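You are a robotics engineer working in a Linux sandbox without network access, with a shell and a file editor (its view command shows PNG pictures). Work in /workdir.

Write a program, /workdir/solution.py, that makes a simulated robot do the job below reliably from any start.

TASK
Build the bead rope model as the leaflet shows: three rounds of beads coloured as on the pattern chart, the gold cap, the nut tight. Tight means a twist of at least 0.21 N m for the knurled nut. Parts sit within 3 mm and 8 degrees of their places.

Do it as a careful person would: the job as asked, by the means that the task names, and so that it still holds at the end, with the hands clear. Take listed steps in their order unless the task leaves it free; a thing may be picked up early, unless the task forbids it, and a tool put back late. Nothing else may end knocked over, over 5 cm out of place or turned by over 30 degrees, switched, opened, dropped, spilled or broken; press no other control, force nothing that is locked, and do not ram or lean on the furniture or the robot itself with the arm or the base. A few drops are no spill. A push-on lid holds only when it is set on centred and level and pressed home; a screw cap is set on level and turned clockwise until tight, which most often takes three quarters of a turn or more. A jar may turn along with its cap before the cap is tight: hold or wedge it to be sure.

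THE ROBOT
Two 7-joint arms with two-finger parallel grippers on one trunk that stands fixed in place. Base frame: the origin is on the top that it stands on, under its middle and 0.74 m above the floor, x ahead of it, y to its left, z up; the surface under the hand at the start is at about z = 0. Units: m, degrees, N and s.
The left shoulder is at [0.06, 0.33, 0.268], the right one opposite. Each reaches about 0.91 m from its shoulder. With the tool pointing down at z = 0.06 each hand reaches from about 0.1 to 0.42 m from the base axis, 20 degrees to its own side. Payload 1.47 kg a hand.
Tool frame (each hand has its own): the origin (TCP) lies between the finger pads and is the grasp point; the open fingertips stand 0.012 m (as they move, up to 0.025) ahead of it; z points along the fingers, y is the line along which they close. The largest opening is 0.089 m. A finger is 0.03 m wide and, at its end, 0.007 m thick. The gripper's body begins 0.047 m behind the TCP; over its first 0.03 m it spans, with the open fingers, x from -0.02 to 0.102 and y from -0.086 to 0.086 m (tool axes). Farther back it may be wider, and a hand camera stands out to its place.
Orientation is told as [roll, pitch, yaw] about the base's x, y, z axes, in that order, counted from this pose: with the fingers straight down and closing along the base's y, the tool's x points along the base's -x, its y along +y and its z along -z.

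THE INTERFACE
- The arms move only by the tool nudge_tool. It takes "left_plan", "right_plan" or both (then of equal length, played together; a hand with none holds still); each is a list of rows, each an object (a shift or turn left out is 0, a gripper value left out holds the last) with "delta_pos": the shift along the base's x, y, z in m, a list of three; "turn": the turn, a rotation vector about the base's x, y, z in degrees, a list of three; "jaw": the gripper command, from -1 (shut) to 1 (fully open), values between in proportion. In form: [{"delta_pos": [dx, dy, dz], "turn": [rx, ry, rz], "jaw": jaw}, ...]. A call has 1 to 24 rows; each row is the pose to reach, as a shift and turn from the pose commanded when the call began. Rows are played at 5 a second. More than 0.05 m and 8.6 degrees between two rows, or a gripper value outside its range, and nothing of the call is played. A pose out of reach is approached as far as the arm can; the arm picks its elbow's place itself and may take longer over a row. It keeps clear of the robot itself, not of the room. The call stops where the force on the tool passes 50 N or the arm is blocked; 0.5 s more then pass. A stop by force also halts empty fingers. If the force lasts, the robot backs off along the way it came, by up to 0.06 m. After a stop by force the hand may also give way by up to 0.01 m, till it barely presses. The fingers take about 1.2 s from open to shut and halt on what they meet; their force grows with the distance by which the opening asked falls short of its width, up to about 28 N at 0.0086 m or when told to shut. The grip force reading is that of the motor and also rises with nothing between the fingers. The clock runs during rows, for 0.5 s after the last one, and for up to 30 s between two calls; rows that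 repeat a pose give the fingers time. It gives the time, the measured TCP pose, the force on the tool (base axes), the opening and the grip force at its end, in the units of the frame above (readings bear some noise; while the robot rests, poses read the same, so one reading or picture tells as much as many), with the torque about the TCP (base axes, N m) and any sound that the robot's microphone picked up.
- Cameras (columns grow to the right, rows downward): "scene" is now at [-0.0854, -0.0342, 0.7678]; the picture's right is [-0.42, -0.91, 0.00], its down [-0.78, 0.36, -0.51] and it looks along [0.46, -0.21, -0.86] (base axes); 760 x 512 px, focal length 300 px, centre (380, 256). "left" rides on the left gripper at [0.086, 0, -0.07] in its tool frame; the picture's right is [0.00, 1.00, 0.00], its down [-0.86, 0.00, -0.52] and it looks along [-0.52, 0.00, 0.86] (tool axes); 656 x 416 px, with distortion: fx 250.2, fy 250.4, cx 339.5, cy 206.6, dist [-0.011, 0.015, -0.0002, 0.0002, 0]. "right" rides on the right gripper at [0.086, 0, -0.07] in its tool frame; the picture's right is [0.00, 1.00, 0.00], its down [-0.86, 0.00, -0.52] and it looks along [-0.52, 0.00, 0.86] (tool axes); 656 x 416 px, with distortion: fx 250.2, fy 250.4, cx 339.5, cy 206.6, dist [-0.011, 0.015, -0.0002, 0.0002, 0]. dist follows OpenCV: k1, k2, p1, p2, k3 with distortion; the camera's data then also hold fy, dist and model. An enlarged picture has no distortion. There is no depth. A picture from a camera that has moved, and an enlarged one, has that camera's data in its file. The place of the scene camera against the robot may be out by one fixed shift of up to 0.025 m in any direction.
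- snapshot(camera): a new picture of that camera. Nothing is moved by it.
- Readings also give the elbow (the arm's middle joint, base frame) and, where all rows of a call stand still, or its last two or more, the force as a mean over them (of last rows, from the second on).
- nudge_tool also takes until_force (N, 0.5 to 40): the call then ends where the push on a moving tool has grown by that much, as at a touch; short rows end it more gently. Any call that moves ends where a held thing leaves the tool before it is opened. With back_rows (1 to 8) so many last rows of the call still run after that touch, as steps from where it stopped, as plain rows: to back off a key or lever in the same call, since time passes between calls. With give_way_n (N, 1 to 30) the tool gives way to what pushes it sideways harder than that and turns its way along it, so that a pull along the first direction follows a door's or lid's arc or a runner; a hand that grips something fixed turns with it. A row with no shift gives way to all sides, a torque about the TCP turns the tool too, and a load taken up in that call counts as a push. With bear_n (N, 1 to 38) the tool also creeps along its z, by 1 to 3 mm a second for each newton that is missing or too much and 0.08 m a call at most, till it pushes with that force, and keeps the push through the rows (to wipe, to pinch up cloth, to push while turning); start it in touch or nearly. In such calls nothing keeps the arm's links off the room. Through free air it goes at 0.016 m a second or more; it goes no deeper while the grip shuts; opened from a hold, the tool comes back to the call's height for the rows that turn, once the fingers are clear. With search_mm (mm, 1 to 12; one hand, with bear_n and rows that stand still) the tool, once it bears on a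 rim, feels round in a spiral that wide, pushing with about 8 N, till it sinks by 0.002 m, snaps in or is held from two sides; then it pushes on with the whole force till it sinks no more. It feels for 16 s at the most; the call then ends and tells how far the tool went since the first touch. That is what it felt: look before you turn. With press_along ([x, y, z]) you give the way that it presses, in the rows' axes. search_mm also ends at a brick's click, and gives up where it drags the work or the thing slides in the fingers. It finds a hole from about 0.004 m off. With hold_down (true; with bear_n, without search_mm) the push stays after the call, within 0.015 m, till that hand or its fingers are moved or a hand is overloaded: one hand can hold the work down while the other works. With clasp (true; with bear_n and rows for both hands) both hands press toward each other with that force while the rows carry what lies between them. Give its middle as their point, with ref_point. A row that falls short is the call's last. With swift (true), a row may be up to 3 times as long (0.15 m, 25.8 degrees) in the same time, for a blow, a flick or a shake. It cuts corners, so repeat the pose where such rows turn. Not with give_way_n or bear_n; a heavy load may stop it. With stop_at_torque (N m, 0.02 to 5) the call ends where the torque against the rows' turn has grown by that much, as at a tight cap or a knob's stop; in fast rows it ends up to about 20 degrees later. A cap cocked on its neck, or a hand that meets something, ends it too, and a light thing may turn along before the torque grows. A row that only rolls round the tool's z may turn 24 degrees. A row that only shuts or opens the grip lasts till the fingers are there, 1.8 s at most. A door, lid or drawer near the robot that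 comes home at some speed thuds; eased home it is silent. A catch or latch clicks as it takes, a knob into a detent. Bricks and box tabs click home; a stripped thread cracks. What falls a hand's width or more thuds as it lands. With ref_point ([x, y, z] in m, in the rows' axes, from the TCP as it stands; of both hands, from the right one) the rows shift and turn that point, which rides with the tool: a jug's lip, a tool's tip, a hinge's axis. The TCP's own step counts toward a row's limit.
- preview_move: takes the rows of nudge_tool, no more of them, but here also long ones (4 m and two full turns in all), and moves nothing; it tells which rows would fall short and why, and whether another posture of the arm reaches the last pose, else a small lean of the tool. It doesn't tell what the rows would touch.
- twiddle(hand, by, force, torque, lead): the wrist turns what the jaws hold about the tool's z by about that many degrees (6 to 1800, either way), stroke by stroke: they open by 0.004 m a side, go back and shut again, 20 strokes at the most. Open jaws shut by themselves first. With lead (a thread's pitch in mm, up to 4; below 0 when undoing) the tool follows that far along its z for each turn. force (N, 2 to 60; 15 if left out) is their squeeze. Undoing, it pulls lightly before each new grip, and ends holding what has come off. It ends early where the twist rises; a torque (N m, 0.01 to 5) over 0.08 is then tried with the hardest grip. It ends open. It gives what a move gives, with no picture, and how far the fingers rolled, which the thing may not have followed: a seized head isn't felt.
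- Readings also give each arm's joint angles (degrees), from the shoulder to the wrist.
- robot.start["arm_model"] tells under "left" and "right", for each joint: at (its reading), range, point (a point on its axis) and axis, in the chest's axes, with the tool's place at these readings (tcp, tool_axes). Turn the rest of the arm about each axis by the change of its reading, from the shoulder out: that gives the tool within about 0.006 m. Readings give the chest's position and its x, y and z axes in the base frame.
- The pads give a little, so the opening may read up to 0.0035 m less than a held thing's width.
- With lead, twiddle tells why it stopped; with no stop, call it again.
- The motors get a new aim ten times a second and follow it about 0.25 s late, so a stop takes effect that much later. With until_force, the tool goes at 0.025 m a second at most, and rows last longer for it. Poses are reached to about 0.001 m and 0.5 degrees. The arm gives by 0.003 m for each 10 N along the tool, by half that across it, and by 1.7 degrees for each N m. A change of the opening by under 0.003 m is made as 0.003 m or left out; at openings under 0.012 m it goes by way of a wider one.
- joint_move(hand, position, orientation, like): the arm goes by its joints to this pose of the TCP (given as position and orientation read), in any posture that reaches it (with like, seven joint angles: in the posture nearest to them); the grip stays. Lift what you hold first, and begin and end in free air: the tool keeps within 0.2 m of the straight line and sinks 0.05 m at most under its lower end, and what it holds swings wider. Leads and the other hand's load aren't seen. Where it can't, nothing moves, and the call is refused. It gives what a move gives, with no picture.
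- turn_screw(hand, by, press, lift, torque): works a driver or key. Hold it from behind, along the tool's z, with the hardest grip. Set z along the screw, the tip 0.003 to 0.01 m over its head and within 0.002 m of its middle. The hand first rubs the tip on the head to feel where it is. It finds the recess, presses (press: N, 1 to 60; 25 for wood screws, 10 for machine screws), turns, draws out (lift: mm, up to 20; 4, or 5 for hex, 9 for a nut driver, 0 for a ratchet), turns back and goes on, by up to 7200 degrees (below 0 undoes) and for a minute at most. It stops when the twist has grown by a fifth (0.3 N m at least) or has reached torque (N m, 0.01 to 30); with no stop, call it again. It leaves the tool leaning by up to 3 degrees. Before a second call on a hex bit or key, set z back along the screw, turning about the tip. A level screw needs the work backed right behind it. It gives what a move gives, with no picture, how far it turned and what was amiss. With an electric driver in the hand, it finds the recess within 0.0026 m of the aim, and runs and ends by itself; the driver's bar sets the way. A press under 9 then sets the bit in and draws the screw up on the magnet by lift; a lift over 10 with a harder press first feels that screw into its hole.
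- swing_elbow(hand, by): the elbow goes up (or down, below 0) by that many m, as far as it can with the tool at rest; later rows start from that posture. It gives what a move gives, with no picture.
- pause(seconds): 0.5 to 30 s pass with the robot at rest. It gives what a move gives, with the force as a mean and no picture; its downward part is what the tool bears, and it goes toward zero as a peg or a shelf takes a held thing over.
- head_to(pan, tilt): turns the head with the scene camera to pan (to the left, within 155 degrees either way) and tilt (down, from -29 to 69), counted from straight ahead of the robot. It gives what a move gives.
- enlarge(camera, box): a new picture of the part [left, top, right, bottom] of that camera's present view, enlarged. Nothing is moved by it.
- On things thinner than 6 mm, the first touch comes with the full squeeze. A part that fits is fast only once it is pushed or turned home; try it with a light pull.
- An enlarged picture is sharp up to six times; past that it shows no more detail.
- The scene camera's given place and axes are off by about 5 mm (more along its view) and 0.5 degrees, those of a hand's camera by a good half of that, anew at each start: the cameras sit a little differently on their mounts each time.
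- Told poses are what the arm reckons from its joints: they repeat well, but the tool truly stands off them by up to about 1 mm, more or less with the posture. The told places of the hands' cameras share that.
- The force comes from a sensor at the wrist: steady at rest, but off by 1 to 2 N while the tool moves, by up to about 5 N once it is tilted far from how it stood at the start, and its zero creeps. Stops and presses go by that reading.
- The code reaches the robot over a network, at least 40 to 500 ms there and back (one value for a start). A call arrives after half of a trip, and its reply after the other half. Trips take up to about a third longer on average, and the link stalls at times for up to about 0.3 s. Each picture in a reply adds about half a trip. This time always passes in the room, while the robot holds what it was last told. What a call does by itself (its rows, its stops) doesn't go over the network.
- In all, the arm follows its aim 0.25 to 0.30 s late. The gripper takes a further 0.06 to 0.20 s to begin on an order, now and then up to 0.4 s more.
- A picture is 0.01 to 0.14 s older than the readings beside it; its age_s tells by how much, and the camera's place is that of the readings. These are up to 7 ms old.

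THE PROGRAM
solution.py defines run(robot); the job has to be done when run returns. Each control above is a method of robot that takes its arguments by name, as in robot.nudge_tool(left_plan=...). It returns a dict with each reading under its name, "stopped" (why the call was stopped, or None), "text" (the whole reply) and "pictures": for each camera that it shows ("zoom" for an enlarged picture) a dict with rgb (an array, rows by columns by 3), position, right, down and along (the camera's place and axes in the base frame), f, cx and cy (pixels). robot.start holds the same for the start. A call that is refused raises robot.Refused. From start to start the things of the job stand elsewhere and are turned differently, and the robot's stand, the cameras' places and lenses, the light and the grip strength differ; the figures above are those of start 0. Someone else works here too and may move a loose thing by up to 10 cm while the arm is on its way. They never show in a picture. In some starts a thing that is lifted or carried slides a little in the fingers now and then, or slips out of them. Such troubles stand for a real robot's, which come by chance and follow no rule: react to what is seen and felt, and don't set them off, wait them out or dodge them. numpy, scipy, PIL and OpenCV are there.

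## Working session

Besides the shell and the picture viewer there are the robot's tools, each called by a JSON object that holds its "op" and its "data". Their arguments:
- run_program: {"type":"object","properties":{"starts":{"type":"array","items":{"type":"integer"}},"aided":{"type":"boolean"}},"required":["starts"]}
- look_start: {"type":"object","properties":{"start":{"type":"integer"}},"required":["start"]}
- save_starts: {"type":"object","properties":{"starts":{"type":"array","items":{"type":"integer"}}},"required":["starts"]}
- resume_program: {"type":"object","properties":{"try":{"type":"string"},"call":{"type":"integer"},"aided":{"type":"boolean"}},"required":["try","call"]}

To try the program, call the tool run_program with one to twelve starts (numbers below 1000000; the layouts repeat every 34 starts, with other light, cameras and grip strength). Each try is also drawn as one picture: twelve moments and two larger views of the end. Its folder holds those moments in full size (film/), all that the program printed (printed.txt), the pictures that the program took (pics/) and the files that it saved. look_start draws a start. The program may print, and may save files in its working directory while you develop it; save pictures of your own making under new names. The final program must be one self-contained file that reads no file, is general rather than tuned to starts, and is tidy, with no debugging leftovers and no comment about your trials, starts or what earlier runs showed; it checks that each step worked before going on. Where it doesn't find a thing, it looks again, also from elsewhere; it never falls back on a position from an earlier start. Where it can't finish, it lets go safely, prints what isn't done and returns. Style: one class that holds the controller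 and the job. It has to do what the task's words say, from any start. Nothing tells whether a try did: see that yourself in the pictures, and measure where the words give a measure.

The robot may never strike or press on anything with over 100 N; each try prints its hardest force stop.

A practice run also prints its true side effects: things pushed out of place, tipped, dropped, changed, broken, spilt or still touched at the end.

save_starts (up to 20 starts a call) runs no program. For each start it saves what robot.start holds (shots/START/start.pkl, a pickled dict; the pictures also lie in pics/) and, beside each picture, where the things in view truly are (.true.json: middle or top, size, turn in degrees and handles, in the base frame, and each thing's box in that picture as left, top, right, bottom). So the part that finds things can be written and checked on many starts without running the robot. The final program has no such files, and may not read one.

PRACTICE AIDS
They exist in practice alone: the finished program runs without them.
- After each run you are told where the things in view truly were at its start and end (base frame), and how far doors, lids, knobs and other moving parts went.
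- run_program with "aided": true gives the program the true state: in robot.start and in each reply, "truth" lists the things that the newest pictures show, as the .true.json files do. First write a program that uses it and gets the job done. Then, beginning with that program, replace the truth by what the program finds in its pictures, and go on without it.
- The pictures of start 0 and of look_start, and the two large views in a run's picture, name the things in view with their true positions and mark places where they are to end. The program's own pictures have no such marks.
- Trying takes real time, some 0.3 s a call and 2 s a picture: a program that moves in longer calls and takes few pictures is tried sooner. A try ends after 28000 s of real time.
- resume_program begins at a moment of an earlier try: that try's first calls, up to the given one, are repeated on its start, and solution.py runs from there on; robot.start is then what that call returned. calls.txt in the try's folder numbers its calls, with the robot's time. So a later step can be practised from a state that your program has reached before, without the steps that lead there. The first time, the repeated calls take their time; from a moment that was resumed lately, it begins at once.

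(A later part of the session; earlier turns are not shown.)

```bash
cd /workdir; cat parts/40_job.py; cat parts/90_dev.py parts/91_run.py; cat mk.sh mkres.py
```

```text
    # ------------------------------------------------------------------ taking a part

    @staticmethod
    def must(condition, trouble):
        if not condition:
            raise RuntimeError(trouble)

    def has_lost(self):
        return self.held is not None and self.width() < PARTS[self.held.kind].width - 0.009

    def move(self, *ways, **options):
        """A move that has to end where it was sent, with whatever the hand holds."""
        stopped = self.go(*ways, **options)
        self.must(not self.has_lost(), "a part slipped out of the fingers")
        self.must(not stopped, f"the hand was stopped on its way: {stopped}")

    def travel(self, goal):
        ways = self.route(goal, self.width())
        self.must(ways is not None, "no free way was found")
        self.move(*ways)

    def grip_poses(self, thing, offset, pitch):
        """The poses at this pitch that have a part between the fingertips, offset along the tool's x."""
        part, yaws = PARTS[thing.kind], self.bearing(thing.place) + TWISTS
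        height, depth = part.middle, part.depth
        if thing.axis[2] < 0.5:
            yaws = np.degrees(np.arctan2(thing.axis[1], thing.axis[0])) + np.array([0, 180] if thing.kind in COLOURS else [180])
            height, pitch = part.radius, pitch / 2 - 15
        if pitch:
            offset, depth = -0.005 * np.sign(pitch), min(depth, 0.005)
        poses = np.zeros((len(yaws), 5))
        poses[:, 3], poses[:, 4] = yaws, pitch
        axes = self.axes_of(poses)
        poses[:, :3] = np.append(thing.place[:2], height) - axes @ [offset, 0, self.fingertip(part.width) - depth]
        return self.workable(poses)

    def plan_grip(self, things, offset, twist):
        """The one of these things that is easiest to take, with the grip's pose and the way there; None if there is none."""
        for lean in (0, 10, 20, 30):
            options = []
            for thing in things:
                poses = np.vstack([self.grip_poses(thing, offset, pitch) for pitch in {-lean, lean}])
                gaps = self.clearance(poses, PARTS[thing.kind].width + SPARE_OPENING, self.obstacles(but=thing))
                options += [(abs(self.polar(pose)[3] - twist) / 100 + 5 * np.linalg.norm(pose[:2] - self.stand[:2])
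                             - 1000 * min(gap, 0.012), thing, pose) for pose, gap in zip(poses, gaps) if gap > 0.003]
            tried = []
            for _, thing, pose in sorted(options, key=lambda option: option[0]):
                if any(other is thing and abs(pose[3] - was[3]) < 25 and pose[4] == was[4] for other, was in tried):
                    continue
                tried.append((thing, pose))
                ways = self.route(pose + HOVER, PARTS[thing.kind].width + SPARE_OPENING)
                if ways is not None and self.in_reach(ways + [pose]):
                    return thing, pose, ways
        return None

    def take(self, kind, offset, twist):
        """Tries once to pick up a part of this kind; a part that isn't as expected is only noted."""
        part = PARTS[kind]
        opening = part.width + SPARE_OPENING
        plan = self.plan_grip(self.of_kind(kind), offset, twist)
        self.must(plan is not None, f"no {kind} part was found within reach")
        thing, pose, ways = plan
        planned, axis = thing.place, thing.axis
        for leg in (ways[:-1], ways[-1:]):
            self.move(*leg, opening=opening)
            self.notice()
            if (not any(other is thing for other in self.things) or np.linalg.norm(thing.place - planned) > 0.004 + 0.3 * part.radius
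                    or self.clearance([pose], opening, self.obstacles(but=thing))[0] < 0):
                return
        fit = self.fit_resting(self.look_closely(thing.place + self.solid([(part.radius + 0.025, 0)], 12)), thing)
        if fit is None:
            self.forget(thing)
            return
        thing.place, thing.axis = np.append(fit.middle[:2], BLOB_HEIGHT), fit.axis
        if (fit.axis @ axis if kind == "nut" else abs(fit.axis @ axis)) < 0.98:
            return
        pose = pose + np.append(thing.place - planned, [0, 0])
        self.move(pose + HOVER / 2)
        self.go(pose, step=0.004, until_force=6)
        if self.pose()[2] < pose[2] + 0.003:
            self.set_opening(part.width - 0.012)
        if abs(self.width() - part.width) > 0.004:
            self.set_opening(opening)
            self.move(pose + HOVER)
            return
        place, axes = self.tool()
        axis = fit.axis @ axes
        self.held = SimpleNamespace(kind=kind, middle=(fit.middle - place) @ axes * [1, 0, 1],
                                    axis=axis * (np.sign(axis[0]) if abs(fit.axis[2]) < 0.5 else 1))
        self.forget(thing)
        self.move(pose + HOVER)

    # ------------------------------------------------------------------ a part in the hand

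    def held_points(self, tool, margin):
        """Points round the held part, in the base frame."""
        part, (place, axes) = PARTS[self.held.kind], tool
        turn = Rotation.align_vectors([self.held.axis], [UP])[0]
        points = self.solid(part.shape + part.rings, 16) - part.middle * UP
        points *= 1 + margin / np.linalg.norm(points, axis=1, keepdims=True)
        return place + (self.held.middle + turn.apply(points)) @ axes.T

    @staticmethod
    def upright_pitch(held):
        return np.degrees(np.arctan2(held.axis[0], -held.axis[2]))

    def held_pose(self, held, foot, yaw, pitch=None):
        """The pose at this yaw that has the held part upright with its foot at this place."""
        pose = np.array([0, 0, 0, yaw, self.upright_pitch(held) if pitch is None else pitch])
        pose[:3] = foot + PARTS[held.kind].middle * UP - self.axes_of(pose) @ held.middle
        return pose

    def held_foot(self):
        place, axes = self.tool()
        return place + axes @ (self.held.middle - PARTS[self.held.kind].middle * self.held.axis)

    def let_go(self, spare):
        self.set_opening(self.width() + spare)
        self.held = None

    def plan_rest(self):
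        """A pose that stands the held part on a free spot of the desk, with the way there."""
        part, balls, pitch = PARTS[self.held.kind], self.obstacles(), self.upright_pitch(self.held)
        spots = self.pin_foot(None) + self.solid([(radius, 0) for radius in np.arange(0.13, 0.3, 0.02)], 40)
        sides = ConvexHull(self.visited + [self.stand[:2]]).equations
        spots = spots[(spots[:, :2] @ sides[:, :2].T + sides[:, 2]).max(1) < 0.02]
        room = (np.linalg.norm(spots[:, None] + BLOB_HEIGHT * UP - balls[:, :3], axis=2) - balls[:, 3]).min(1) - part.radius
        spots = spots[np.argsort(np.abs(self.polar_radius(spots) - 0.45) / 10 - np.minimum(room, 0.05))[:12]]
        for less in (0, 10, 20, 28):
            tilt = np.sign(pitch) * max(abs(pitch) - less, 0)
            if not -32 < tilt < 65:
                continue
            poses = self.workable(np.array([self.held_pose(self.held, spot, self.bearing(spot) + twist, tilt)
                                            for spot in spots for twist in TWISTS[1::3]]))
            gaps = self.clearance(poses, part.width + SPARE_OPENING, balls, load=True)
            costs = np.abs([self.polar(pose)[3] - 180 for pose in poses]) / 1e5 - gaps
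            for k in np.argsort(costs)[:8]:
                ways = self.route(poses[k] + HOVER, self.width())
                if gaps[k] > 0.005 and ways is not None and self.in_reach(ways + [poses[k]]):
                    return poses[k], ways
        raise RuntimeError("no free spot was found to put a part down")

    def put_down(self):
        """Stands the held part on the desk, to be gripped anew."""
        pose, ways = self.plan_rest()
        self.move(*ways)
        self.move(pose + HOVER / 2)
        self.go(pose - 0.1 * HOVER, step=0.003, until_force=3)
        place, axes = self.tool()
        place = np.append((place + axes @ self.held.middle)[:2], BLOB_HEIGHT)
        self.things.append(SimpleNamespace(kind=self.held.kind, place=place, axis=UP))
        self.let_go(SPARE_OPENING)
        self.move(self.pose() + HOVER)

    # ------------------------------------------------------------------ putting a part on the stand

    def deepest(self, held, pin, yaw):
        """How low the foot of a held bead can go along its pin at this yaw, with the fingers clear of the other pins."""
        heights = np.arange(PIN_TOP + 0.005, PIN_TOP - 0.0201, -0.001)
        poses = self.held_pose(held, self.pin_foot(pin), yaw) + heights[:, None] * [0, 0, 1, 0, 0]
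        gaps = self.clearance(poses, BEAD.width + 0.004, np.vstack([self.stand_balls(), self.room_balls()]))
        return heights[max(np.cumprod(gaps > 0.001).sum() - 1, 0)]

    def plan_seat(self, held, pin):
        """The yaw at which a bead can be lowered farthest along its pin."""
        inward = self.stand[2] + 60.0 * pin + 180
        yaws = inward + np.concatenate([np.arange(-30, 31, 5.0), np.arange(150, 211, 5.0)])
        yaws = self.workable(np.array([self.held_pose(held, self.pin_foot(pin), yaw) for yaw in yaws]))[:, 3]
        self.must(len(yaws), "a pin is out of reach")
        return min(yaws, key=lambda yaw: max(self.deepest(held, pin, yaw), PIN_TOP - 0.015)
                   + 1e-5 * abs(yaw - inward) + 1e-4 * abs((yaw - inward + 90) % 180 - 90))

    def line_up(self, pin, yaw):
        """Brings the held part just over a pin, by eye; tells whether that worked."""
        top = ROD_TOP if pin is None else PIN_TOP
        self.travel(self.held_pose(self.held, self.pin_foot(pin) + (ROD_TOP + 0.025) * UP, yaw))
        for _ in range(5):
            view = self.look_closely(np.vstack([self.stand_points(), self.held_points(self.tool(), 0.008)]))
            self.must(not self.has_lost(), "a part slipped out of the fingers")
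            held = self.fit_held(view)
            self.held = held or self.held
            stand = self.fit_stand(view, self.stand, turn=3)
            self.stand_sure = stand is not None
            if stand is None:
                return False
            self.stand = stand
            if held is None or abs(self.upright_pitch(held)) > 13 or abs(held.axis[1]) > 0.1:
                self.put_down()
                return False
            pose = self.held_pose(held, self.pin_foot(pin) + (top + 0.005) * UP, yaw)
            close = (np.abs(pose - self.pose())[:3] < [0.003, 0.003, 0.006]).all()
            if pose[2] < self.pose()[2] - 0.01:
                self.move(self.raised(pose, self.pose()[2]))
                self.move(pose, step=0.005, until_force=6)
            self.settle(pose)
            if close:
                return True
        return False

    def lower(self, pin, yaw, height, force):
        """Lowers the held part along a pin till its foot is at this height or it is stopped; gives the height reached."""
        self.go(self.held_pose(self.held, self.pin_foot(pin) + height * UP, yaw), step=0.003, until_force=force)
        return self.held_foot()[2]

    def is_seated(self, pin):
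        """Looks whether the next bead of a pin sits in its place."""
        view, level = self.look_closely(self.stand_points()), self.filled[pin]
        stand = self.fit_stand(view, self.stand, turn=3)
        self.stand = self.stand if stand is None else stand
        seat = self.bead_seat(pin, level)
        fit = self.fit_part(view, self.plan[level][pin], seat, UP, np.eye(3)[[0, 1, 2, 0, 1]], [0.001, 0.001, 0.001, 2, 2], (6, 3, 2))
        self.seat_fit = (fit.share, (fit.middle - seat) * 1e3, self.colour_match(view, pin, level))
        return fit.share > 0.45 and np.linalg.norm(fit.middle - seat) < 0.003 and self.colour_match(view, pin, level) > 0.4

    def thread_bead(self, pin):
        """Tries once to put the held bead on its pin."""
        yaw = self.plan_seat(self.held, pin)
        if not self.line_up(pin, yaw):
            return
        goal = min(self.deepest(self.held, pin, yaw), PIN_TOP - 0.006)
        entered = self.lower(pin, yaw, goal, 4) < PIN_TOP - 0.004
        if entered or self.has_lost():
            self.let_go(0.005)
        self.move(self.raised(self.pose(), 0.18), step=0.02)
        if self.held is None and self.is_seated(pin):
            self.filled[pin] += 1

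    # ------------------------------------------------------------------ the job

    def fetch(self, kind, pin):
        offset, twist = 0.0, 180.0
        if pin is not None:
            depth = self.fingertip(BEAD.width) - BEAD.depth
            yaw = self.plan_seat(SimpleNamespace(kind=kind, middle=np.array([-0.002, 0, depth]), axis=-UP), pin)
            offset, twist = 0.005 * np.sign(self.unit(yaw) @ (self.pin_foot(pin) - self.pin_foot(None))), (yaw - self.bearing(self.stand)) % 360
        self.take(kind, offset, twist)
        if self.held is not None and abs(self.upright_pitch(self.held)) > 13:
            self.put_down()

    def recover(self):
        """Gets the hand clear after a mishap and looks at what lies under it."""
        if self.has_lost():
            self.let_go(0.03)
        self.go(self.raised(self.pose(), max(self.pose()[2], TRAVEL_HEIGHTS[0])), step=0.02)
        self.notice()

    def add(self, kind, pin, put_on, done):
        """Fetches a part and puts it on, trying again till it is seen to be done."""
        for _ in range(16):
            try:
                if not self.stand_sure:
                    self.measure_stand()
                if self.held is None:
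                    if not self.all_known():
                        self.look_round()
                    self.fetch(kind, pin)
                if self.held is not None:
                    put_on()
            except (RuntimeError, self.robot.Refused) as trouble:
                print(f"Trying the {kind} part again: {trouble}")
                self.recover()
            if done():
                return
        raise RuntimeError(f"a {kind} part couldn't be put on")

    def build(self):
        self.survey()
        for level in range(3):
            for pin in (0, 2, 4, 1, 3, 5):
                self.add(self.plan[level][pin], pin, lambda: self.thread_bead(pin), lambda: self.filled[pin] > level)


def run(robot):
    BeadRope(robot).build()


# ---------------- development tail
import pickle, time, traceback, copy
np.set_printoptions(precision=4, suppress=True, linewidth=200)
class Dev(BeadRope):
    n = 0
    truth = None
    quiet = ()
    def log(self, *a):
        print('%6.1f' % self.state['time_s'], *a)
    def memory(self):
        return {k: copy.deepcopy(v) for k, v in self.__dict__.items() if k not in ('robot', 'state')}
    def order(self, control, **kw):
        r = super().order(control, **kw)
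        if r.get('stopped') or r.get('sound') or 'short' in r['text'] or 'heard' in r['text'] or 'sound' in r['text']:
            self.log('REPLY', control, r.get('stopped'), '|', ' / '.join(l for l in r['text'].split('\n') if not l.startswith(('left_', 'right_j', 'right_e', 'chest', 'time_s', 'head', 'truth')))[:600])
        return r
    def make_view(self, picture, hand='right'):
        self.n += 1
        st = {k: v for k, v in self.state.items() if k not in ('pictures', 'arm_model', 'text', 'truth')}
        pickle.dump((picture, st, self.truth, self.memory()), open('p%03d.pkl' % self.n, 'wb'))
        v = super().make_view(picture, hand); v.n = self.n
        return v
    def true(self, name, near):
        c = [t for t in self.truth or [] if name in t['name']]
        if not c: return None
        t = min(c, key=lambda t: np.linalg.norm(np.array(t['centre']) - near))
        return np.array(t['centre']), t['yaw'], t['tilt']

class Spy:
    def __init__(self, robot):
        self._r = robot; self.start = robot.start; self.Refused = robot.Refused; self.job = None; self.count = 0
    def __getattr__(self, name):
        f = getattr(self._r, name)
        def g(**kw):
            r = f(**kw); self.count += 1
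            if name in ('snapshot', 'enlarge'): self.job.truth = r.get('truth')
            return r
        return g

def wrap(name, show):
    f = getattr(BeadRope, name)
    def g(self, *a, **kw):
        r = f(self, *a, **kw)
        s = show(self, r, *a, **kw)
        if s is not None: self.log('c%d p%d' % (self.robot.count, self.n), name, s)
        return r
    setattr(Dev, name, g)
R = lambda x, k=1: None if x is None else np.round(np.asarray(x, float) * k, 1).tolist()
wrap('calibrate', lambda s, r: (R(s.mount['right'][:3], 1e3), R(np.degrees(s.mount['right'][3:])), s.stand))
wrap('survey', lambda s, r: ([''.join(c[0] for c in x) for x in s.plan], s.stand, s.boards, len(s.things)))
wrap('plan_grip', lambda s, r, *a: 'NONE' if r is None else (r[0].kind, R(r[0].place[:2], 1e3), R(s.polar(r[1])[3:]), [round(float(w[2]), 2) for w in r[2]], a[1]))
wrap('take', lambda s, r, *a: (s.width(), s.held and R(s.held.middle, 1e3)))
wrap('fit_resting', lambda s, r, v, t: 'NONE' if r is None else (round(r.share, 2), R((r.middle - t.place)[:2], 1e3), R(r.axis)))
wrap('in_reach', lambda s, r, w: None if r else (R(s.polar(w[-1])[[0,3,4]]), R(s.polar(w[-1])[1],1e3)))
def fh(s, r, v):
    p, A = s.tool(); t = s.true(s.held.kind, p + A @ s.held.middle)
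    out = ['NONE'] if r is None else [round(r.share, 2), R(r.middle, 1e3), R(np.degrees(r.axis[:2]))]
    if t and np.linalg.norm(t[0] - p) < 0.04: out += ['true', R((t[0] - p) @ A, 1e3), t[2]]
    return out
wrap('fit_held', fh)
wrap('fit_stand', lambda s, r, *a, **k: 'NONE' if r is None else R(r, [1e3, 1e3, 1]))
wrap('lower', lambda s, r, pin, yaw, h, f: (pin, R([h, r], 1e3), s.state['right_wrist_force']))
wrap('is_seated', lambda s, r, pin: (r, pin, s.filled[pin], s.seat_fit))
for name in ('look_round', 'measure_stand', 'put_down', 'recover'): wrap(name, lambda s, r, *a: (len(s.things), R(s.stand, [1e3, 1e3, 1])))
def run(robot):
    spy = Spy(robot); job = spy.job = Dev(spy)
    try:
        job.build()
    except Exception:
        traceback.print_exc(limit=-3, file=__import__('sys').stdout)
    pickle.dump(job.memory(), open('end.mem', 'wb')); job.log('END calls', spy.count, job.filled)
#!/bin/bash
cd /workdir
if [ "$1" = final ]; then cat parts/[0-8]*.py > solution.py; else cat parts/[0-8]*.py parts/90_dev.py parts/${1:-91_run.py} > solution.py; fi
python3 -m pyflakes solution.py 2>/dev/null; python3 -c "import ast;ast.parse(open('solution.py').read())"; wc -l solution.py
# mkres.py run start picture|end tailfile : solution.py that takes up the memory saved with that picture
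import sys,pickle,base64,zlib,glob
run,start,n,tail=sys.argv[1:5]
d='/workdir/runs/%03d_start%d'%(int(run),int(start))
if n=='end':
    mem=pickle.load(open(d+'/end.mem','rb')); st=pickle.load(open(sorted(glob.glob(d+'/p*.pkl'))[-1],'rb'))[1]
else: _,st,_,mem=pickle.load(open(d+'/p%03d.pkl'%int(n),'rb'))
blob=base64.b64encode(zlib.compress(pickle.dumps((mem,st)))).decode()
src=''.join(open(f).read() for f in sorted(glob.glob('parts/[0-8]*.py')))+open('parts/90_dev.py').read()+open('parts/91_run.py').read().split('def run(robot)')[0]
src+='''
import base64, zlib
def run(robot):
    spy = Spy(robot); s = spy.job = Dev.__new__(Dev); mem, st = pickle.loads(zlib.decompress(base64.b64decode(%r)))
    mem.pop('n', None); s.__dict__.update(mem); s.robot = spy; s.state = st; s.order('pause', seconds=0.5)
    try:
        trial(s)
    except Exception:
        traceback.print_exc(limit=-3, file=__import__('sys').stdout)
    pickle.dump(s.memory(), open('end.mem', 'wb')); s.log('END calls', spy.count, s.filled)
'''%blob+open(tail).read()
open('solution.py','w').write(src)
```

```bash
cd /workdir; cat parts/20_vision.py parts/25_fit.py
```

```text
    # ------------------------------------------------------------------ pictures

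    def lens_of(self, picture, hand):
        """A hand camera's place and axes in the tool frame, with its focal length, centre and size."""
        place, axes = self.tool(hand)
        facing = Rotation.from_matrix(np.array([picture[name] for name in ("right", "down", "along")]).T).as_matrix()
        return SimpleNamespace(place=(picture["position"] - place) @ axes, axes=axes.T @ facing, f=picture["f"],
                               centre=np.array([picture["cx"], picture["cy"]]), size=np.array(picture["rgb"].shape[1::-1]))

    def view_from(self, tool, opening, hand="right", lens=None):
        """The geometry of a picture taken at this place and axes of the TCP, with a mask of the hand's own fingers."""
        lens = lens or self.lenses[hand]
        place, axes = tool
        view = SimpleNamespace(f=lens.f, centre=lens.centre, size=lens.size, hand=hand, tool=tool,
                               told=(place + axes @ self.lenses[hand].place, axes @ self.lenses[hand].axes),
                               fingers=np.zeros(lens.size[::-1], np.uint8))
        face, tip = opening / 2, self.fingertip(opening)
        pad = [(x, face + thick, tip - back) for x in (-0.015, 0.015) for thick, back in ((0, 0), (0.007, 0), (0, 0.04), (0.014, 0.04))]
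        links = [(x, y, z) for x in (-0.018, 0.018) for y, z in (
            (face + 0.002, tip - 0.04), (face + 0.018, tip - 0.038), (face + 0.037, tip - 0.06), (0.05, -0.09), (0.012, -0.08))]
        margin = 0.0005 if self.calibrated and hand == "right" else 0.005
        for part in (pad, links):
            for side in (-1, 1):
                self.paint(view, view.fingers, place + np.multiply(part, [1, side, 1]) @ axes.T, margin)
        return view

    def make_view(self, picture, hand="right"):
        """A picture just taken, undistorted and white-balanced, with its geometry."""
        lens = self.lens_of(picture, hand)
        view = self.view_from(self.tool(hand), self.width(hand), hand, lens)
        rgb = np.asarray(picture["rgb"], np.float32) / 255
        if picture.get("dist") is not None:
            matrix = np.array([[lens.f, 0, lens.centre[0]], [0, lens.f, lens.centre[1]], [0, 0, 1]])
            told = matrix + np.diag([0, picture.get("fy", lens.f) - lens.f, 0])
            maps = cv2.initUndistortRectifyMap(told, np.asarray(picture["dist"], float), None, matrix,
                                               tuple(map(int, lens.size)), cv2.CV_32FC1)
            rgb = cv2.remap(rgb, *maps, cv2.INTER_LINEAR, borderMode=cv2.BORDER_REPLICATE)
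            view.fingers[(np.minimum(*maps) < 0) | (maps[0] > lens.size[0] - 1) | (maps[1] > lens.size[1] - 1)] = 1
        if hand not in self.white:
            _, saturation, value = cv2.split(cv2.cvtColor(rgb, cv2.COLOR_RGB2HSV))
            grey = rgb[(saturation < 0.3) & (value > 0.2) & (value < 0.9)]
            self.white[hand] = np.median(grey / grey.mean(1, keepdims=True), 0) if len(grey) else np.ones(3, np.float32)
        view.rgb = rgb / self.white[hand]
        view.hsv = cv2.cvtColor(cv2.GaussianBlur(view.rgb, (0, 0), 0.6), cv2.COLOR_RGB2HSV)
        view.hsv[..., 0] = (view.hsv[..., 0] + 90) % 360 - 90
        return view

    def look(self, hand="right"):
        return self.make_view(self.robot.snapshot(camera=hand)["pictures"][hand], hand)

    def look_closely(self, points):
        """An enlarged picture of these points, taken at rest."""
        self.order("pause", seconds=0.5)
        whole = self.view_from(self.tool(), self.width())
        pixels = self.project(whole, points).clip(0, whole.size)
        share = np.clip((np.ptp(pixels, axis=0) / whole.size).max(), 0.17, 1)
        corner = np.clip((pixels.min(0) + pixels.max(0) - share * whole.size) / 2, 0, (1 - share) * whole.size)
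        box = [int(value) for value in (*corner, *(corner + share * whole.size))]
        return self.make_view(self.robot.enlarge(camera="right", box=box)["pictures"]["zoom"])

    def camera(self, view, mount=None):
        """Place and axes of a view's camera, corrected by how it sits on its mount."""
        mount = self.mount[view.hand] if mount is None else mount
        place, axes = view.told
        return place + axes @ mount[:3], axes @ Rotation.from_rotvec(mount[3:]).as_matrix()

    def project(self, view, points, mount=None):
        place, axes = self.camera(view, mount)
        local = (points - place) @ axes
        return view.centre + view.f * local[..., :2] / np.maximum(local[..., 2:], 1e-3)

    def on_level(self, view, pixel, height):
        """Where a pixel's ray meets a level plane, or None."""
        place, axes = self.camera(view)
        ray = axes @ np.append((pixel - view.centre) / view.f, 1)
        return place + ray * (height - place[2]) / ray[2] if ray[2] < -0.2 * np.linalg.norm(ray) else None

    def scale(self, view, points):
        """Pixels to a metre at these points."""
        place, axes = self.camera(view)
        return view.f / np.maximum((points - place) @ axes[:, 2], 1e-3)

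    def paint(self, view, mask, points, margin=0.0):
        """Marks the picture of the points' convex hull in a mask."""
        place, axes = self.camera(view)
        depth = (points - place) @ axes[:, 2]
        ahead, behind = points[depth >= 0.01], points[depth < 0.01]
        if not len(ahead):
            return
        if len(behind):
            share = (depth[depth >= 0.01, None] - 0.01) / (depth[depth >= 0.01, None] - depth[depth < 0.01])
            ahead = np.vstack([ahead, (ahead[:, None] + share[..., None] * (behind - ahead[:, None])).reshape(-1, 3)])
        hull = cv2.convexHull(np.round(self.project(view, ahead)).clip(-30000, 30000).astype(np.int32))
        cv2.fillConvexPoly(mask, hull, 1)
        if margin:
            cv2.polylines(mask, [hull], True, 1, int(2 * margin * np.median(self.scale(view, ahead))) + 1)

    @staticmethod
    def unmasked(view, pixels, mask, border=2):
        inside = ((pixels >= border) & (pixels < view.size - 1 - border)).all(-1)
        column, row = np.moveaxis(np.clip(pixels + 0.5, 0, view.size - 1).astype(int), -1, 0)
        return inside & (mask[row, column] == 0)

    @staticmethod
    def sample(image, pixels):
        flat = np.float32(pixels).reshape(len(pixels), -1, 2)
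        values = cv2.remap(image, flat[..., 0], flat[..., 1], cv2.INTER_LINEAR, borderMode=cv2.BORDER_REPLICATE)
        return values.reshape(pixels.shape[:-1] + image.shape[2:])

    @staticmethod
    def tinted(hsv, name):
        low, high = HUES[name]
        least = {"wood": 0.2, "yellow": 0.4}.get(name, 0.3)
        return (hsv[..., 0] > low) & (hsv[..., 0] < high) & (hsv[..., 1] > least) & (hsv[..., 2] > 0.07)

    # ------------------------------------------------------------------ the boards

    @classmethod
    def board_points(cls, pose, spots):
        """Points (across, up) of a board that stands at pose = [x, y, heading of its lower edge]."""
        pose = np.asarray(pose)[..., None, :]
        slope = cls.unit(pose[..., 2] + 90) * np.cos(BOARD_LEAN) + UP * np.sin(BOARD_LEAN)
        return pose * [1, 1, 0] + spots[:, :1] * cls.unit(pose[..., 2]) + spots[:, 1:] * slope

    def board_corners(self, name):
        half = BOARDS[name][0] / 2
        front = self.board_points(self.boards[name], np.array([(u, v) for u in (-half, half) for v in (0, BOARD_HEIGHT)]))
        return np.vstack([front, front[1::2] * [1, 1, 0]])

    def find_board(self, name, views):
        """The pose at which the board's drawings match the views best, or None."""
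        width, marks = BOARDS[name]

        def pattern(pitch):
            across, up = np.arange(pitch / 2, width, pitch) - width / 2, np.arange(pitch / 2, 0.27, pitch)
            spots = np.stack(np.meshgrid(across, up), -1).reshape(-1, 2)
            shade = np.ones(len(spots))
            for u, v, a, b, level in marks:
                depth = (1 - np.linalg.norm((spots - (u, v)) / (a, b), axis=1)) * min(a, b)
                shade = np.minimum(shade, 1 - (1 - level) * np.clip(0.5 + depth / 0.008, 0, 1))
            return spots, shade

        def score(poses, spots, shade):
            points, total = self.board_points(poses, spots), 0
            for view, image in zip(views, images):
                pixels = self.project(view, points)
                seen = self.unmasked(view, pixels, view.fingers)
                count = seen.sum(-1, keepdims=True) + 1e-6
                values = self.sample(image, pixels.clip(-9, 9999))
                a, b = ((x - (x * seen).sum(-1, keepdims=True) / count) * seen for x in (values, shade))
                match = (a * b).sum(-1) / np.sqrt(((a * a).sum(-1) + 0.02 * count[:, 0]) * ((b * b).sum(-1) + 0.01))
                total = total + np.maximum(match, 0) ** 3 * count[:, 0] / len(shade)
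            return total

        images = [np.log(cv2.GaussianBlur(view.rgb.min(2), (0, 0), 1.5) + 0.03) for view in views]
        step = width / 12
        grid = np.stack(np.meshgrid(np.arange(0.2, 1.0, step), np.arange(-0.7, 0.4, step), np.arange(-60, 61, 10)), -1)
        grid = grid.reshape(-1, 3)
        grid[:, 2] += np.degrees(np.arctan2(grid[:, 1], grid[:, 0])) - 60
        spots, shade = pattern(width / 20)
        coarse = np.concatenate([np.flatnonzero(part)[::max(part.sum() // 25, 1)] for part in (shade < 0.5, shade > 0.95)])
        scores = np.concatenate([score(part, spots[coarse], shade[coarse])
                                 for part in np.array_split(grid, len(grid) // 2000 + 1)])
        near = grid[np.argsort(-scores)[:300]]
        near = near[np.argsort(-score(near, spots, shade))[:4]]
        best = min((minimize(lambda pose: -score(pose[None], spots, shade)[0], start, method="Nelder-Mead",
                             options={"initial_simplex": start + np.vstack([np.zeros(3), np.diag([0.01, 0.01, 5])]),
                                      "xatol": 0.05, "fatol": 0.002}) for start in near), key=lambda result: result.fun)
        return best.x if -best.fun > 0.5 else None

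    def read_chart(self, views):
        """The colours of the three rounds, anticlockwise from the chart's right; None if a dot is unclear."""
        around = np.array([(0, 0), (1, 0), (-1, 0), (0, 1), (0, -1)]) * 0.004
        points = self.board_points(self.boards["chart"], (CHART_DOTS[:, :, None] + around).reshape(-1, 2))
        votes = np.zeros((len(COLOURS), len(points)))
        for view in views:
            pixels = self.project(view, points)
            hsv = self.sample(view.hsv, pixels.clip(-9, 9999))
            votes += [self.tinted(hsv, colour) & self.unmasked(view, pixels, view.fingers) for colour in COLOURS]
        votes = votes.reshape(len(COLOURS), 3, 6, -1).sum(-1)
        if (votes.max(0) < np.maximum(4, 0.75 * votes.sum(0))).any():
            return None
        return [[COLOURS[k] for k in row] for row in votes.argmax(0)]

    # ------------------------------------------------------------------ things on the desk

    def blind_mask(self, view):
        """Pixels in which the desk isn't seen: the fingers, the boards and the stand."""
        mask = view.fingers.copy()
        for name in self.boards:
            self.paint(view, mask, self.board_corners(name), 0.003)
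        if self.held is not None:
            self.paint(view, mask, self.held_points(view.tool, 0.003))
        if self.stand is not None:
            shape = [(PIN_RING + BEAD.radius, z) for z in (STAND_FLOOR, STAND_FLOOR + BEAD.height * max(self.filled))]
            self.paint(view, mask, self.pin_foot(None) + self.solid(shape, 24), 0.002)
            if self.capped:
                self.paint(view, mask, self.pin_foot(None) + self.solid([(CAP.radius, 0.09), (CAP.radius, 0.13)], 24), 0.002)
        return mask

    def blobs(self, view, kind, mask, near_blind, split=True):
        """The round patches of a mask that are as large as a part of this kind would be there."""
        found = []
        for contour in cv2.findContours(np.uint8(mask), cv2.RETR_EXTERNAL, cv2.CHAIN_APPROX_NONE)[0]:
            hull = cv2.convexHull(contour)
            moments = cv2.moments(hull)
            if moments["m00"] < 20:
                continue
            pixel = np.array([moments["m10"], moments["m01"]]) / moments["m00"]
            place = self.on_level(view, pixel, BLOB_HEIGHT)
            if place is None or not (-0.2 < place[0] < 1.0 and -0.85 < place[1] < 0.4):
                continue
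            slant = np.hypot(1, np.linalg.norm(pixel - view.centre) / view.f)
            radius = PARTS[kind].radius * self.scale(view, place)
            size = (moments["m00"] + cv2.arcLength(hull, True) / 2) / (np.pi * radius ** 2 * slant)
            spread = np.linalg.eigvalsh([[moments["mu20"], moments["mu11"]], [moments["mu11"], moments["mu02"]]])
            cut = 1 - self.unmasked(view, contour[:, 0].astype(float), near_blind, 1).mean()
            if 0.55 < size < 1.55 and spread[1] < (1.5 * slant) ** 2 * spread[0] and cut < 0.15:
                if self.stands_out(view, kind, contour[:, 0] - pixel, pixel):
                    found.append(SimpleNamespace(kind=kind, place=place, range=np.linalg.norm(place - self.camera(view)[0])))
            elif split and 1 < size < 6 and radius > 6:
                for piece in self.pieces(view, contour, 0.65 * radius):
                    found += self.blobs(view, kind, piece, near_blind, split=False)
        return found

    def stands_out(self, view, kind, spokes, pixel):
        """Tells a part from a shadow or a stain: it has a sharp outline, and the nut is dark and grey all over."""
        outward = spokes / (np.linalg.norm(spokes, axis=1, keepdims=True) + 1e-9)
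        inner, outer = (np.log(self.sample(view.rgb, pixel + spokes + step * outward) + 0.03) for step in (-2.5, 3))
        sharpness = np.median(np.linalg.norm(outer - inner, axis=1))
        if kind != "nut":
            return sharpness > 0.3
        return sharpness > 0.5 and np.median(self.sample(view.hsv, pixel + 0.6 * spokes)[:, 1]) < 0.25

    @staticmethod
    def pieces(view, contour, neck):
        """Masks of the parts of a patch that hang together by narrow necks."""
        patch = cv2.drawContours(np.zeros_like(view.fingers), [contour], 0, 1, -1)
        count, cores = cv2.connectedComponents(np.uint8(cv2.distanceTransform(patch, cv2.DIST_L2, 5) > neck))
        return [cv2.distanceTransform(np.uint8(cores != core), cv2.DIST_L2, 5) < neck for core in range(1, count)]

    def masks(self, view):
        """For each kind of part, masks of the pixels that have its colour, the widest last."""
        masks = {colour: [self.tinted(view.hsv, colour)] for colour in COLOURS}
        value = view.hsv[..., 2]
        span = int(6 * NUT.radius * view.f / self.camera(view)[0][2]) | 1
        desk = cv2.morphologyEx(value, cv2.MORPH_CLOSE, np.ones((span, span), np.uint8))
        plain = (view.hsv[..., 1] < 0.4) & ~np.any([mask[0] for mask in masks.values()], 0) | (value < 0.07)
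< truncated lines 249-277 >
...-1)[:, :, 0]
        offsets = np.arange(-23, 24) * step
        radius = np.hypot(*np.meshgrid(offsets, offsets))
        rim, beside = np.float32((radius > 0.046) & (radius < 0.066)), np.float32((radius > 0.072) & (radius < 0.09))
        wood, seen = np.zeros(grid.shape[:2], np.float32), np.zeros(grid.shape[:2], np.float32)
        for view in views:
            blind = view.fingers.copy()
            for name in self.boards:
                self.paint(view, blind, self.board_corners(name), 0.003)
            pixels = self.project(view, grid).clip(-9, 9999)
            clear = self.unmasked(view, pixels, blind)
            seen += clear
            wood += clear * self.sample(np.float32(self.tinted(view.hsv, "wood")), pixels)
        shares = [cv2.filter2D(wood / np.maximum(seen, 1), -1, kernel / kernel.sum()) for kernel in (rim, beside)]
        match = shares[0] - shares[1]
        if self.stand is not None:
            match[np.linalg.norm(grid[..., :2] - self.stand[:2], axis=2) > 0.15] = 0
        best = np.unravel_index(match.argmax(), match.shape)
        return grid[best][:2] if match[best] > 0.3 else None

    # ------------------------------------------------------------------ fitting shapes to edges

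    def outline(self, view, points, place, count=90, mount=None):
        """Evenly spread points on a convex solid's outline, in its own frame, with their outward normals in the picture."""
        pixels = self.project(view, place(points), mount)
        hull = cv2.convexHull(np.float32(pixels), returnPoints=False)[:, 0]
        following = np.roll(hull, -1)
        sides = pixels[following] - pixels[hull]
        lengths = np.linalg.norm(sides, axis=1) + 1e-9
        ends = np.cumsum(lengths)
        along = (np.arange(count) + 0.5) / count * ends[-1]
        k = np.searchsorted(ends, along)
        share = ((ends[k] - along) / lengths[k])[:, None]
        normals = sides[k, ::-1] * [1, -1] / lengths[k, None]
        normals *= np.sign(((pixels[hull[k]] - pixels[hull].mean(0)) * normals).sum(1, keepdims=True))
        return points[hull[k]] * share + points[following[k]] * (1 - share), normals

    def edges(self, image, pixels, normals, reach, half=None, length=2.0):
        """Shift along each normal to the clearest edge, and its strength.

        A one-channel image must fall outwards; with half, a pair of edges that far to either side is sought.
        """
        extra = 1.0 if half is None else np.ceil(half.max()) + 1.0
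        steps = np.arange(-np.ceil(reach) - extra, np.ceil(reach) + extra + 0.01, 0.5)
        beside = np.linspace(-length, length, 5)[:, None] * (normals[:, ::-1] * [1, -1])[:, None, None]
        profile = self.sample(image, pixels[:, None, None] + steps[:, None, None] * normals[:, None, None] + beside).mean(2)
        slope = np.zeros_like(profile)
        slope[:, 2:-2] = profile[:, :-4] - profile[:, 4:] + profile[:, 1:-3] - profile[:, 3:-1]
        slope = np.linalg.norm(slope, axis=2) if slope.ndim == 3 else np.maximum(slope, 0)
        if half is not None:
            slope = np.array([np.sqrt(np.interp(steps - h, steps, s) * np.interp(steps + h, steps, s))
                              for s, h in zip(slope, half)])
        weighted = slope * np.where(np.abs(steps) <= reach, 1 - 0.3 * (steps / reach) ** 2, 0)
        k, rows = weighted.argmax(1).clip(1, len(steps) - 2), np.arange(len(pixels))
        before, peak, after = (slope[rows, k + d] for d in (-1, 0, 1))
        fine = np.clip(0.5 * (before - after) / np.minimum(before - 2 * peak + after, -1e-9), -1, 1)
        return steps[k] + 0.5 * fine, peak * ((peak >= before) & (peak >= after))

    def trace(self, view, image, points, normals, place, reach, mask, mount=None, half=None, least=0.03):
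        """Matches model points with edges of the picture."""
        pixels = self.project(view, place(points), mount)
        keep = self.unmasked(view, pixels, mask)
        if not keep.any():
            return []
        points, normals, pixels = points[keep], normals[keep], pixels[keep]
        shift, strength = self.edges(image, pixels, normals, reach, None if half is None else half[keep],
                                     2.0 if half is None else 4.0)
        return [SimpleNamespace(view=view, points=points, normals=normals, targets=pixels + shift[:, None] * normals,
                                strength=strength, weights=np.clip(strength / least - 1, 0, 2) / 2)]

    def fit(self, start, doubt, pose_of, traces_of, reaches):
        """Moves a model's parameters till its edges lie on the picture's; gives them and the share of edges that agree."""
        def misses(values, traces):
            place, mount = pose_of(values)
            return np.concatenate([((self.project(t.view, place(t.points), mount) - t.targets) * t.normals).sum(1)
                                   for t in traces])

        start, doubt = np.asarray(start, float), np.asarray(doubt, float)
        values = start.copy()
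        for reach in reaches:
            traces = traces_of(values, reach)
            if not traces:
                return values, 0.0
            weights = np.concatenate([t.weights for t in traces])
            for _ in range(4):
                miss = misses(values, traces)
                slopes = np.array([misses(values + step, traces) - miss for step in np.diag(doubt * 1e-3)]).T * 1e3
                trust = weights / (1 + (miss / (0.3 * reach)) ** 2)
                values = values - doubt * np.linalg.solve((slopes.T * trust) @ slopes + np.eye(len(values)),
                                                          (slopes.T * trust) @ miss + (values - start) / doubt)
        return values, float(np.mean((np.abs(misses(values, traces)) < 1.5) & (weights > 0)))

    @staticmethod
    def placing(origin, turn):
        """The map from a part's own frame to the base frame; turn is a rotation vector in degrees."""
        axes = Rotation.from_rotvec(turn, degrees=True).as_matrix()
        return lambda points: origin + points @ axes.T

    def stand_traces(self, view, place, reach, mount=None, rim=True, pins=True):
        """The edges of the stand's wooden disc and of its pins, as far as beads and fingers leave them free."""
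        feet = np.vstack([PIN_RING * self.unit(np.arange(6) * 60.0), np.zeros(3)])
        balls = [(place(feet[pin] + UP * (STAND_FLOOR + (level + 0.5) * BEAD.height)), BEAD.radius + 0.001)
                 for pin in range(6) for level in range(self.filled[pin])]
        eye, mask = self.camera(view, mount)[0], view.fingers.copy()
        if self.held is not None:
            self.paint(view, mask, self.held_points(view.tool, 0.002))
        if self.capped:
            self.paint(view, mask, place(self.solid(CAP.shape + CAP.rings, 24) + CAP_SEAT * UP), 0.003)

        def free(points, rods):
            rays = place(points) - eye
            clear = np.ones(len(points), bool)
            for middle, radius in balls:
                share = np.clip(rays @ (middle - eye) / (rays * rays).sum(1), 0, 1)
                clear &= np.linalg.norm(eye + share[:, None] * rays - middle, axis=1) > radius
            for foot, top in zip(place(feet), [PIN_TOP] * 6 + [ROD_TOP]):
                share = np.clip(rays[:, :2] @ (foot - eye)[:2] / ((rays[:, :2] ** 2).sum(1) + 1e-9), 0, 1)
                passing = eye + share[:, None] * rays
                clear &= ((np.linalg.norm((passing - foot)[:, :2], axis=1) > rods) | (passing[:, 2] > top + 0.003)
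                          | (np.linalg.norm((rays + eye - foot)[:, :2], axis=1) < 1e-4))
            return clear

        traces = []
        if rim:
            points, normals = self.outline(view, self.solid(STAND_SHAPE, 90), place, 120, mount)
            keep = free(points, 0.004)
            red, blue = view.rgb[..., 0], view.rgb[..., 2]
            image = view.rgb if reach < 3 else cv2.GaussianBlur(np.minimum((red - blue) / (red + blue + 0.03), 0.3), (0, 0), 1)
            traces += self.trace(view, image, points[keep], normals[keep], place, reach, mask, mount)
        if pins:
            points = np.array([foot + UP * z for foot, top in zip(feet, [PIN_TOP] * 6 + [ROD_TOP])
                               for z in np.arange(top - 0.006, 0.045, -0.005)])
            points = points[free(points, 0.0045)]
            if len(points):
                along = self.project(view, place(points + 0.001 * UP), mount) - self.project(view, place(points), mount)
                normals = along[:, ::-1] * [1, -1] / (np.linalg.norm(along, axis=1, keepdims=True) + 1e-9)
                half = np.where(points[:, :2].any(1), PIN_RADIUS, ROD_RADIUS) * self.scale(view, place(points))
                traces += self.trace(view, view.rgb, points, normals, place, min(reach, 5), mask, mount, half)
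        return traces

    def fit_stand(self, view, guess, turn=30):
        """The stand's [x, y, heading] in one close view, from a guess that is good to about 1 cm, or None."""
        def pose_of(values):
            return self.placing(values[[0, 1, 3]], UP * values[2]), None

        def rim(values, reach):
            return self.stand_traces(view, pose_of(values)[0], reach, pins=False)

        def whole(values, reach):
            return self.stand_traces(view, pose_of(values)[0], reach)

        def pin_match(heading):
            place = self.placing(values[[0, 1, 3]], UP * heading)
            traces = self.stand_traces(view, place, 1.5, rim=False)
            return np.mean(np.minimum(traces[0].strength, 0.3)) if traces else 0

        wide = 0.012 * self.scale(view, np.append(guess[:2], 0.02))
        lift = 0.0002 if self.calibrated else 0.005
        values, _ = self.fit(np.append(guess, 0), [0.02, 0.02, 1, lift], pose_of, rim, (wide, wide / 2, 5, 3))
        values[2] = max(guess[2] + np.array(sorted(np.arange(-turn, turn + 0.1, 1.5), key=abs)), key=pin_match)
        values, share = self.fit(values, [0.003, 0.003, 3, lift], pose_of, whole, (4, 2.5, 2))
        return values[:3] if share > 0.5 else None

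    def fit_mount(self, views, guesses):
        """The camera's shift and turn on its mount and the stand's pose, from views all round the stand, or None."""
        def pose_of(values):
            return self.placing(values[:3] * [1, 1, 0], UP * values[2]), values[3:]

        def traces_of(values, reach):
            place, mount = pose_of(values)
            return [t for view in views for t in self.stand_traces(view, place, reach, mount, pins=reach < 6)]

        headings = np.array([guess[2] for guess in guesses])
        heading = headings[0] + np.median((headings - headings[0] + 30) % 60 - 30)
        start = np.concatenate([np.mean(guesses, 0)[:2], [heading], self.mount["right"]])
        values, share = self.fit(start, [0.01, 0.01, 5] + [0.003] * 3 + [0.006] * 3, pose_of, traces_of, (24, 12, 6, 4, 3, 2, 2))
        return (values[3:], values[:3]) if share > 0.6 else None

    def ring(self, view, radius, height, place, count=40):
        """Points on a circle about a part's axis, with their outward normals in the picture."""
        points = self.solid([(radius, height)], count)
        pixels = self.project(view, place(points))
        normals = (np.roll(pixels, -1, 0) - np.roll(pixels, 1, 0))[:, ::-1] * [1, -1]
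        normals *= np.sign(((pixels - pixels.mean(0)) * normals).sum(1, keepdims=True))
        return points, normals / (np.linalg.norm(normals, axis=1, keepdims=True) + 1e-9)

    def fit_part(self, view, kind, middle, axis, moves, doubt, reaches=(10, 6, 3, 2), mask=None):
        """A part's middle and axis in the base frame, from a guess, with the share of its edges that agree.

        The moves are the directions in which it may be shifted (three) and the lines about which it may be turned (two).
        """
        part, upright = PARTS[kind], Rotation.align_vectors([axis], [UP])[0]
        shade, body = np.log(view.rgb + 0.05) / 3, self.solid(part.shape, 48)
        mask = view.fingers if mask is None else mask

        def pose_of(values):
            turn = Rotation.from_rotvec(values[3:] @ moves[3:], degrees=True) * upright
            return self.placing(middle + values[:3] @ moves[:3] - turn.apply(part.middle * UP), turn.as_rotvec(degrees=True)), None

        def traces_of(values, reach):
            place = pose_of(values)[0]
            foot, top = place(np.array([0 * UP, part.height * UP]))
            faces = (self.camera(view)[0] - top) @ (top - foot) > 0.1 * part.height * np.linalg.norm(self.camera(view)[0] - top)
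            lines = [self.outline(view, body, place, 50)] + [self.ring(view, *ring, place) for ring in part.rings if faces]
            return [t for line in lines for t in self.trace(view, shade, *line, place, reach, mask)]

        values, share = self.fit(np.zeros(5), doubt, pose_of, traces_of, reaches)
        found, above = pose_of(values)[0](np.array([part.middle * UP, (part.middle + 1) * UP]))
        return SimpleNamespace(kind=kind, middle=found, axis=above - found, share=share)

    def fit_held(self, view):
        """The held part's middle and axis in the tool frame, or None if the view doesn't show it."""
        place, axes = view.tool
        kind, middle, axis = self.held.kind, self.held.middle, self.held.axis
        moves, doubt = np.vstack([axes.T, axes.T[:2]]), [0.003, 0.001, 0.003, 2, 10]
        guesses = [(middle, axis)]
        for _ in range(2):
            best = max((self.fit_part(view, kind, place + axes @ m, axes @ a, moves, doubt) for m, a in guesses),
                       key=lambda fit: fit.share)
            if best.share > 0.75:
                break
            guesses = [(middle + [x, 0, z], Rotation.from_euler("y", tilt, degrees=True).apply(axis))
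                       for x in (-0.004, 0, 0.004) for z in np.arange(-0.008, 0.0081, 0.002) for tilt in (-15, 0, 15)]
        if best.share < 0.5:
            return None
        return SimpleNamespace(kind=kind, middle=(best.middle - place) @ axes, axis=best.axis @ axes, share=best.share)

    def fit_resting(self, view, thing):
        """A part on the desk, upright or else on its side: its middle and axis, or None if the view doesn't show it."""
        def best(height, axes, doubt):
            return max((self.fit_part(view, thing.kind, np.append(thing.place[:2], height) + shift, axis, moves, doubt)
                        for axis in axes for shift in shifts), key=lambda fit: fit.share)

        part, moves = PARTS[thing.kind], np.eye(3)[[0, 1, 2, 0, 2]]
        shifts = np.vstack([np.zeros(3), self.solid([(0.18 * part.radius, 0)], 6)])
        fit = best(part.middle, [UP], [0.003, 0.003, 0.0003, 0.1, 0.1])
        if fit.share < 0.6 and thing.kind != "cap":
            lying = best(part.radius, self.unit(np.arange(0, 360, 20.0)), [0.003, 0.003, 0.0001, 0.1, 10])
            fit = lying if lying.share > fit.share + 0.1 else fit
        return fit if fit.share > 0.45 else None
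```

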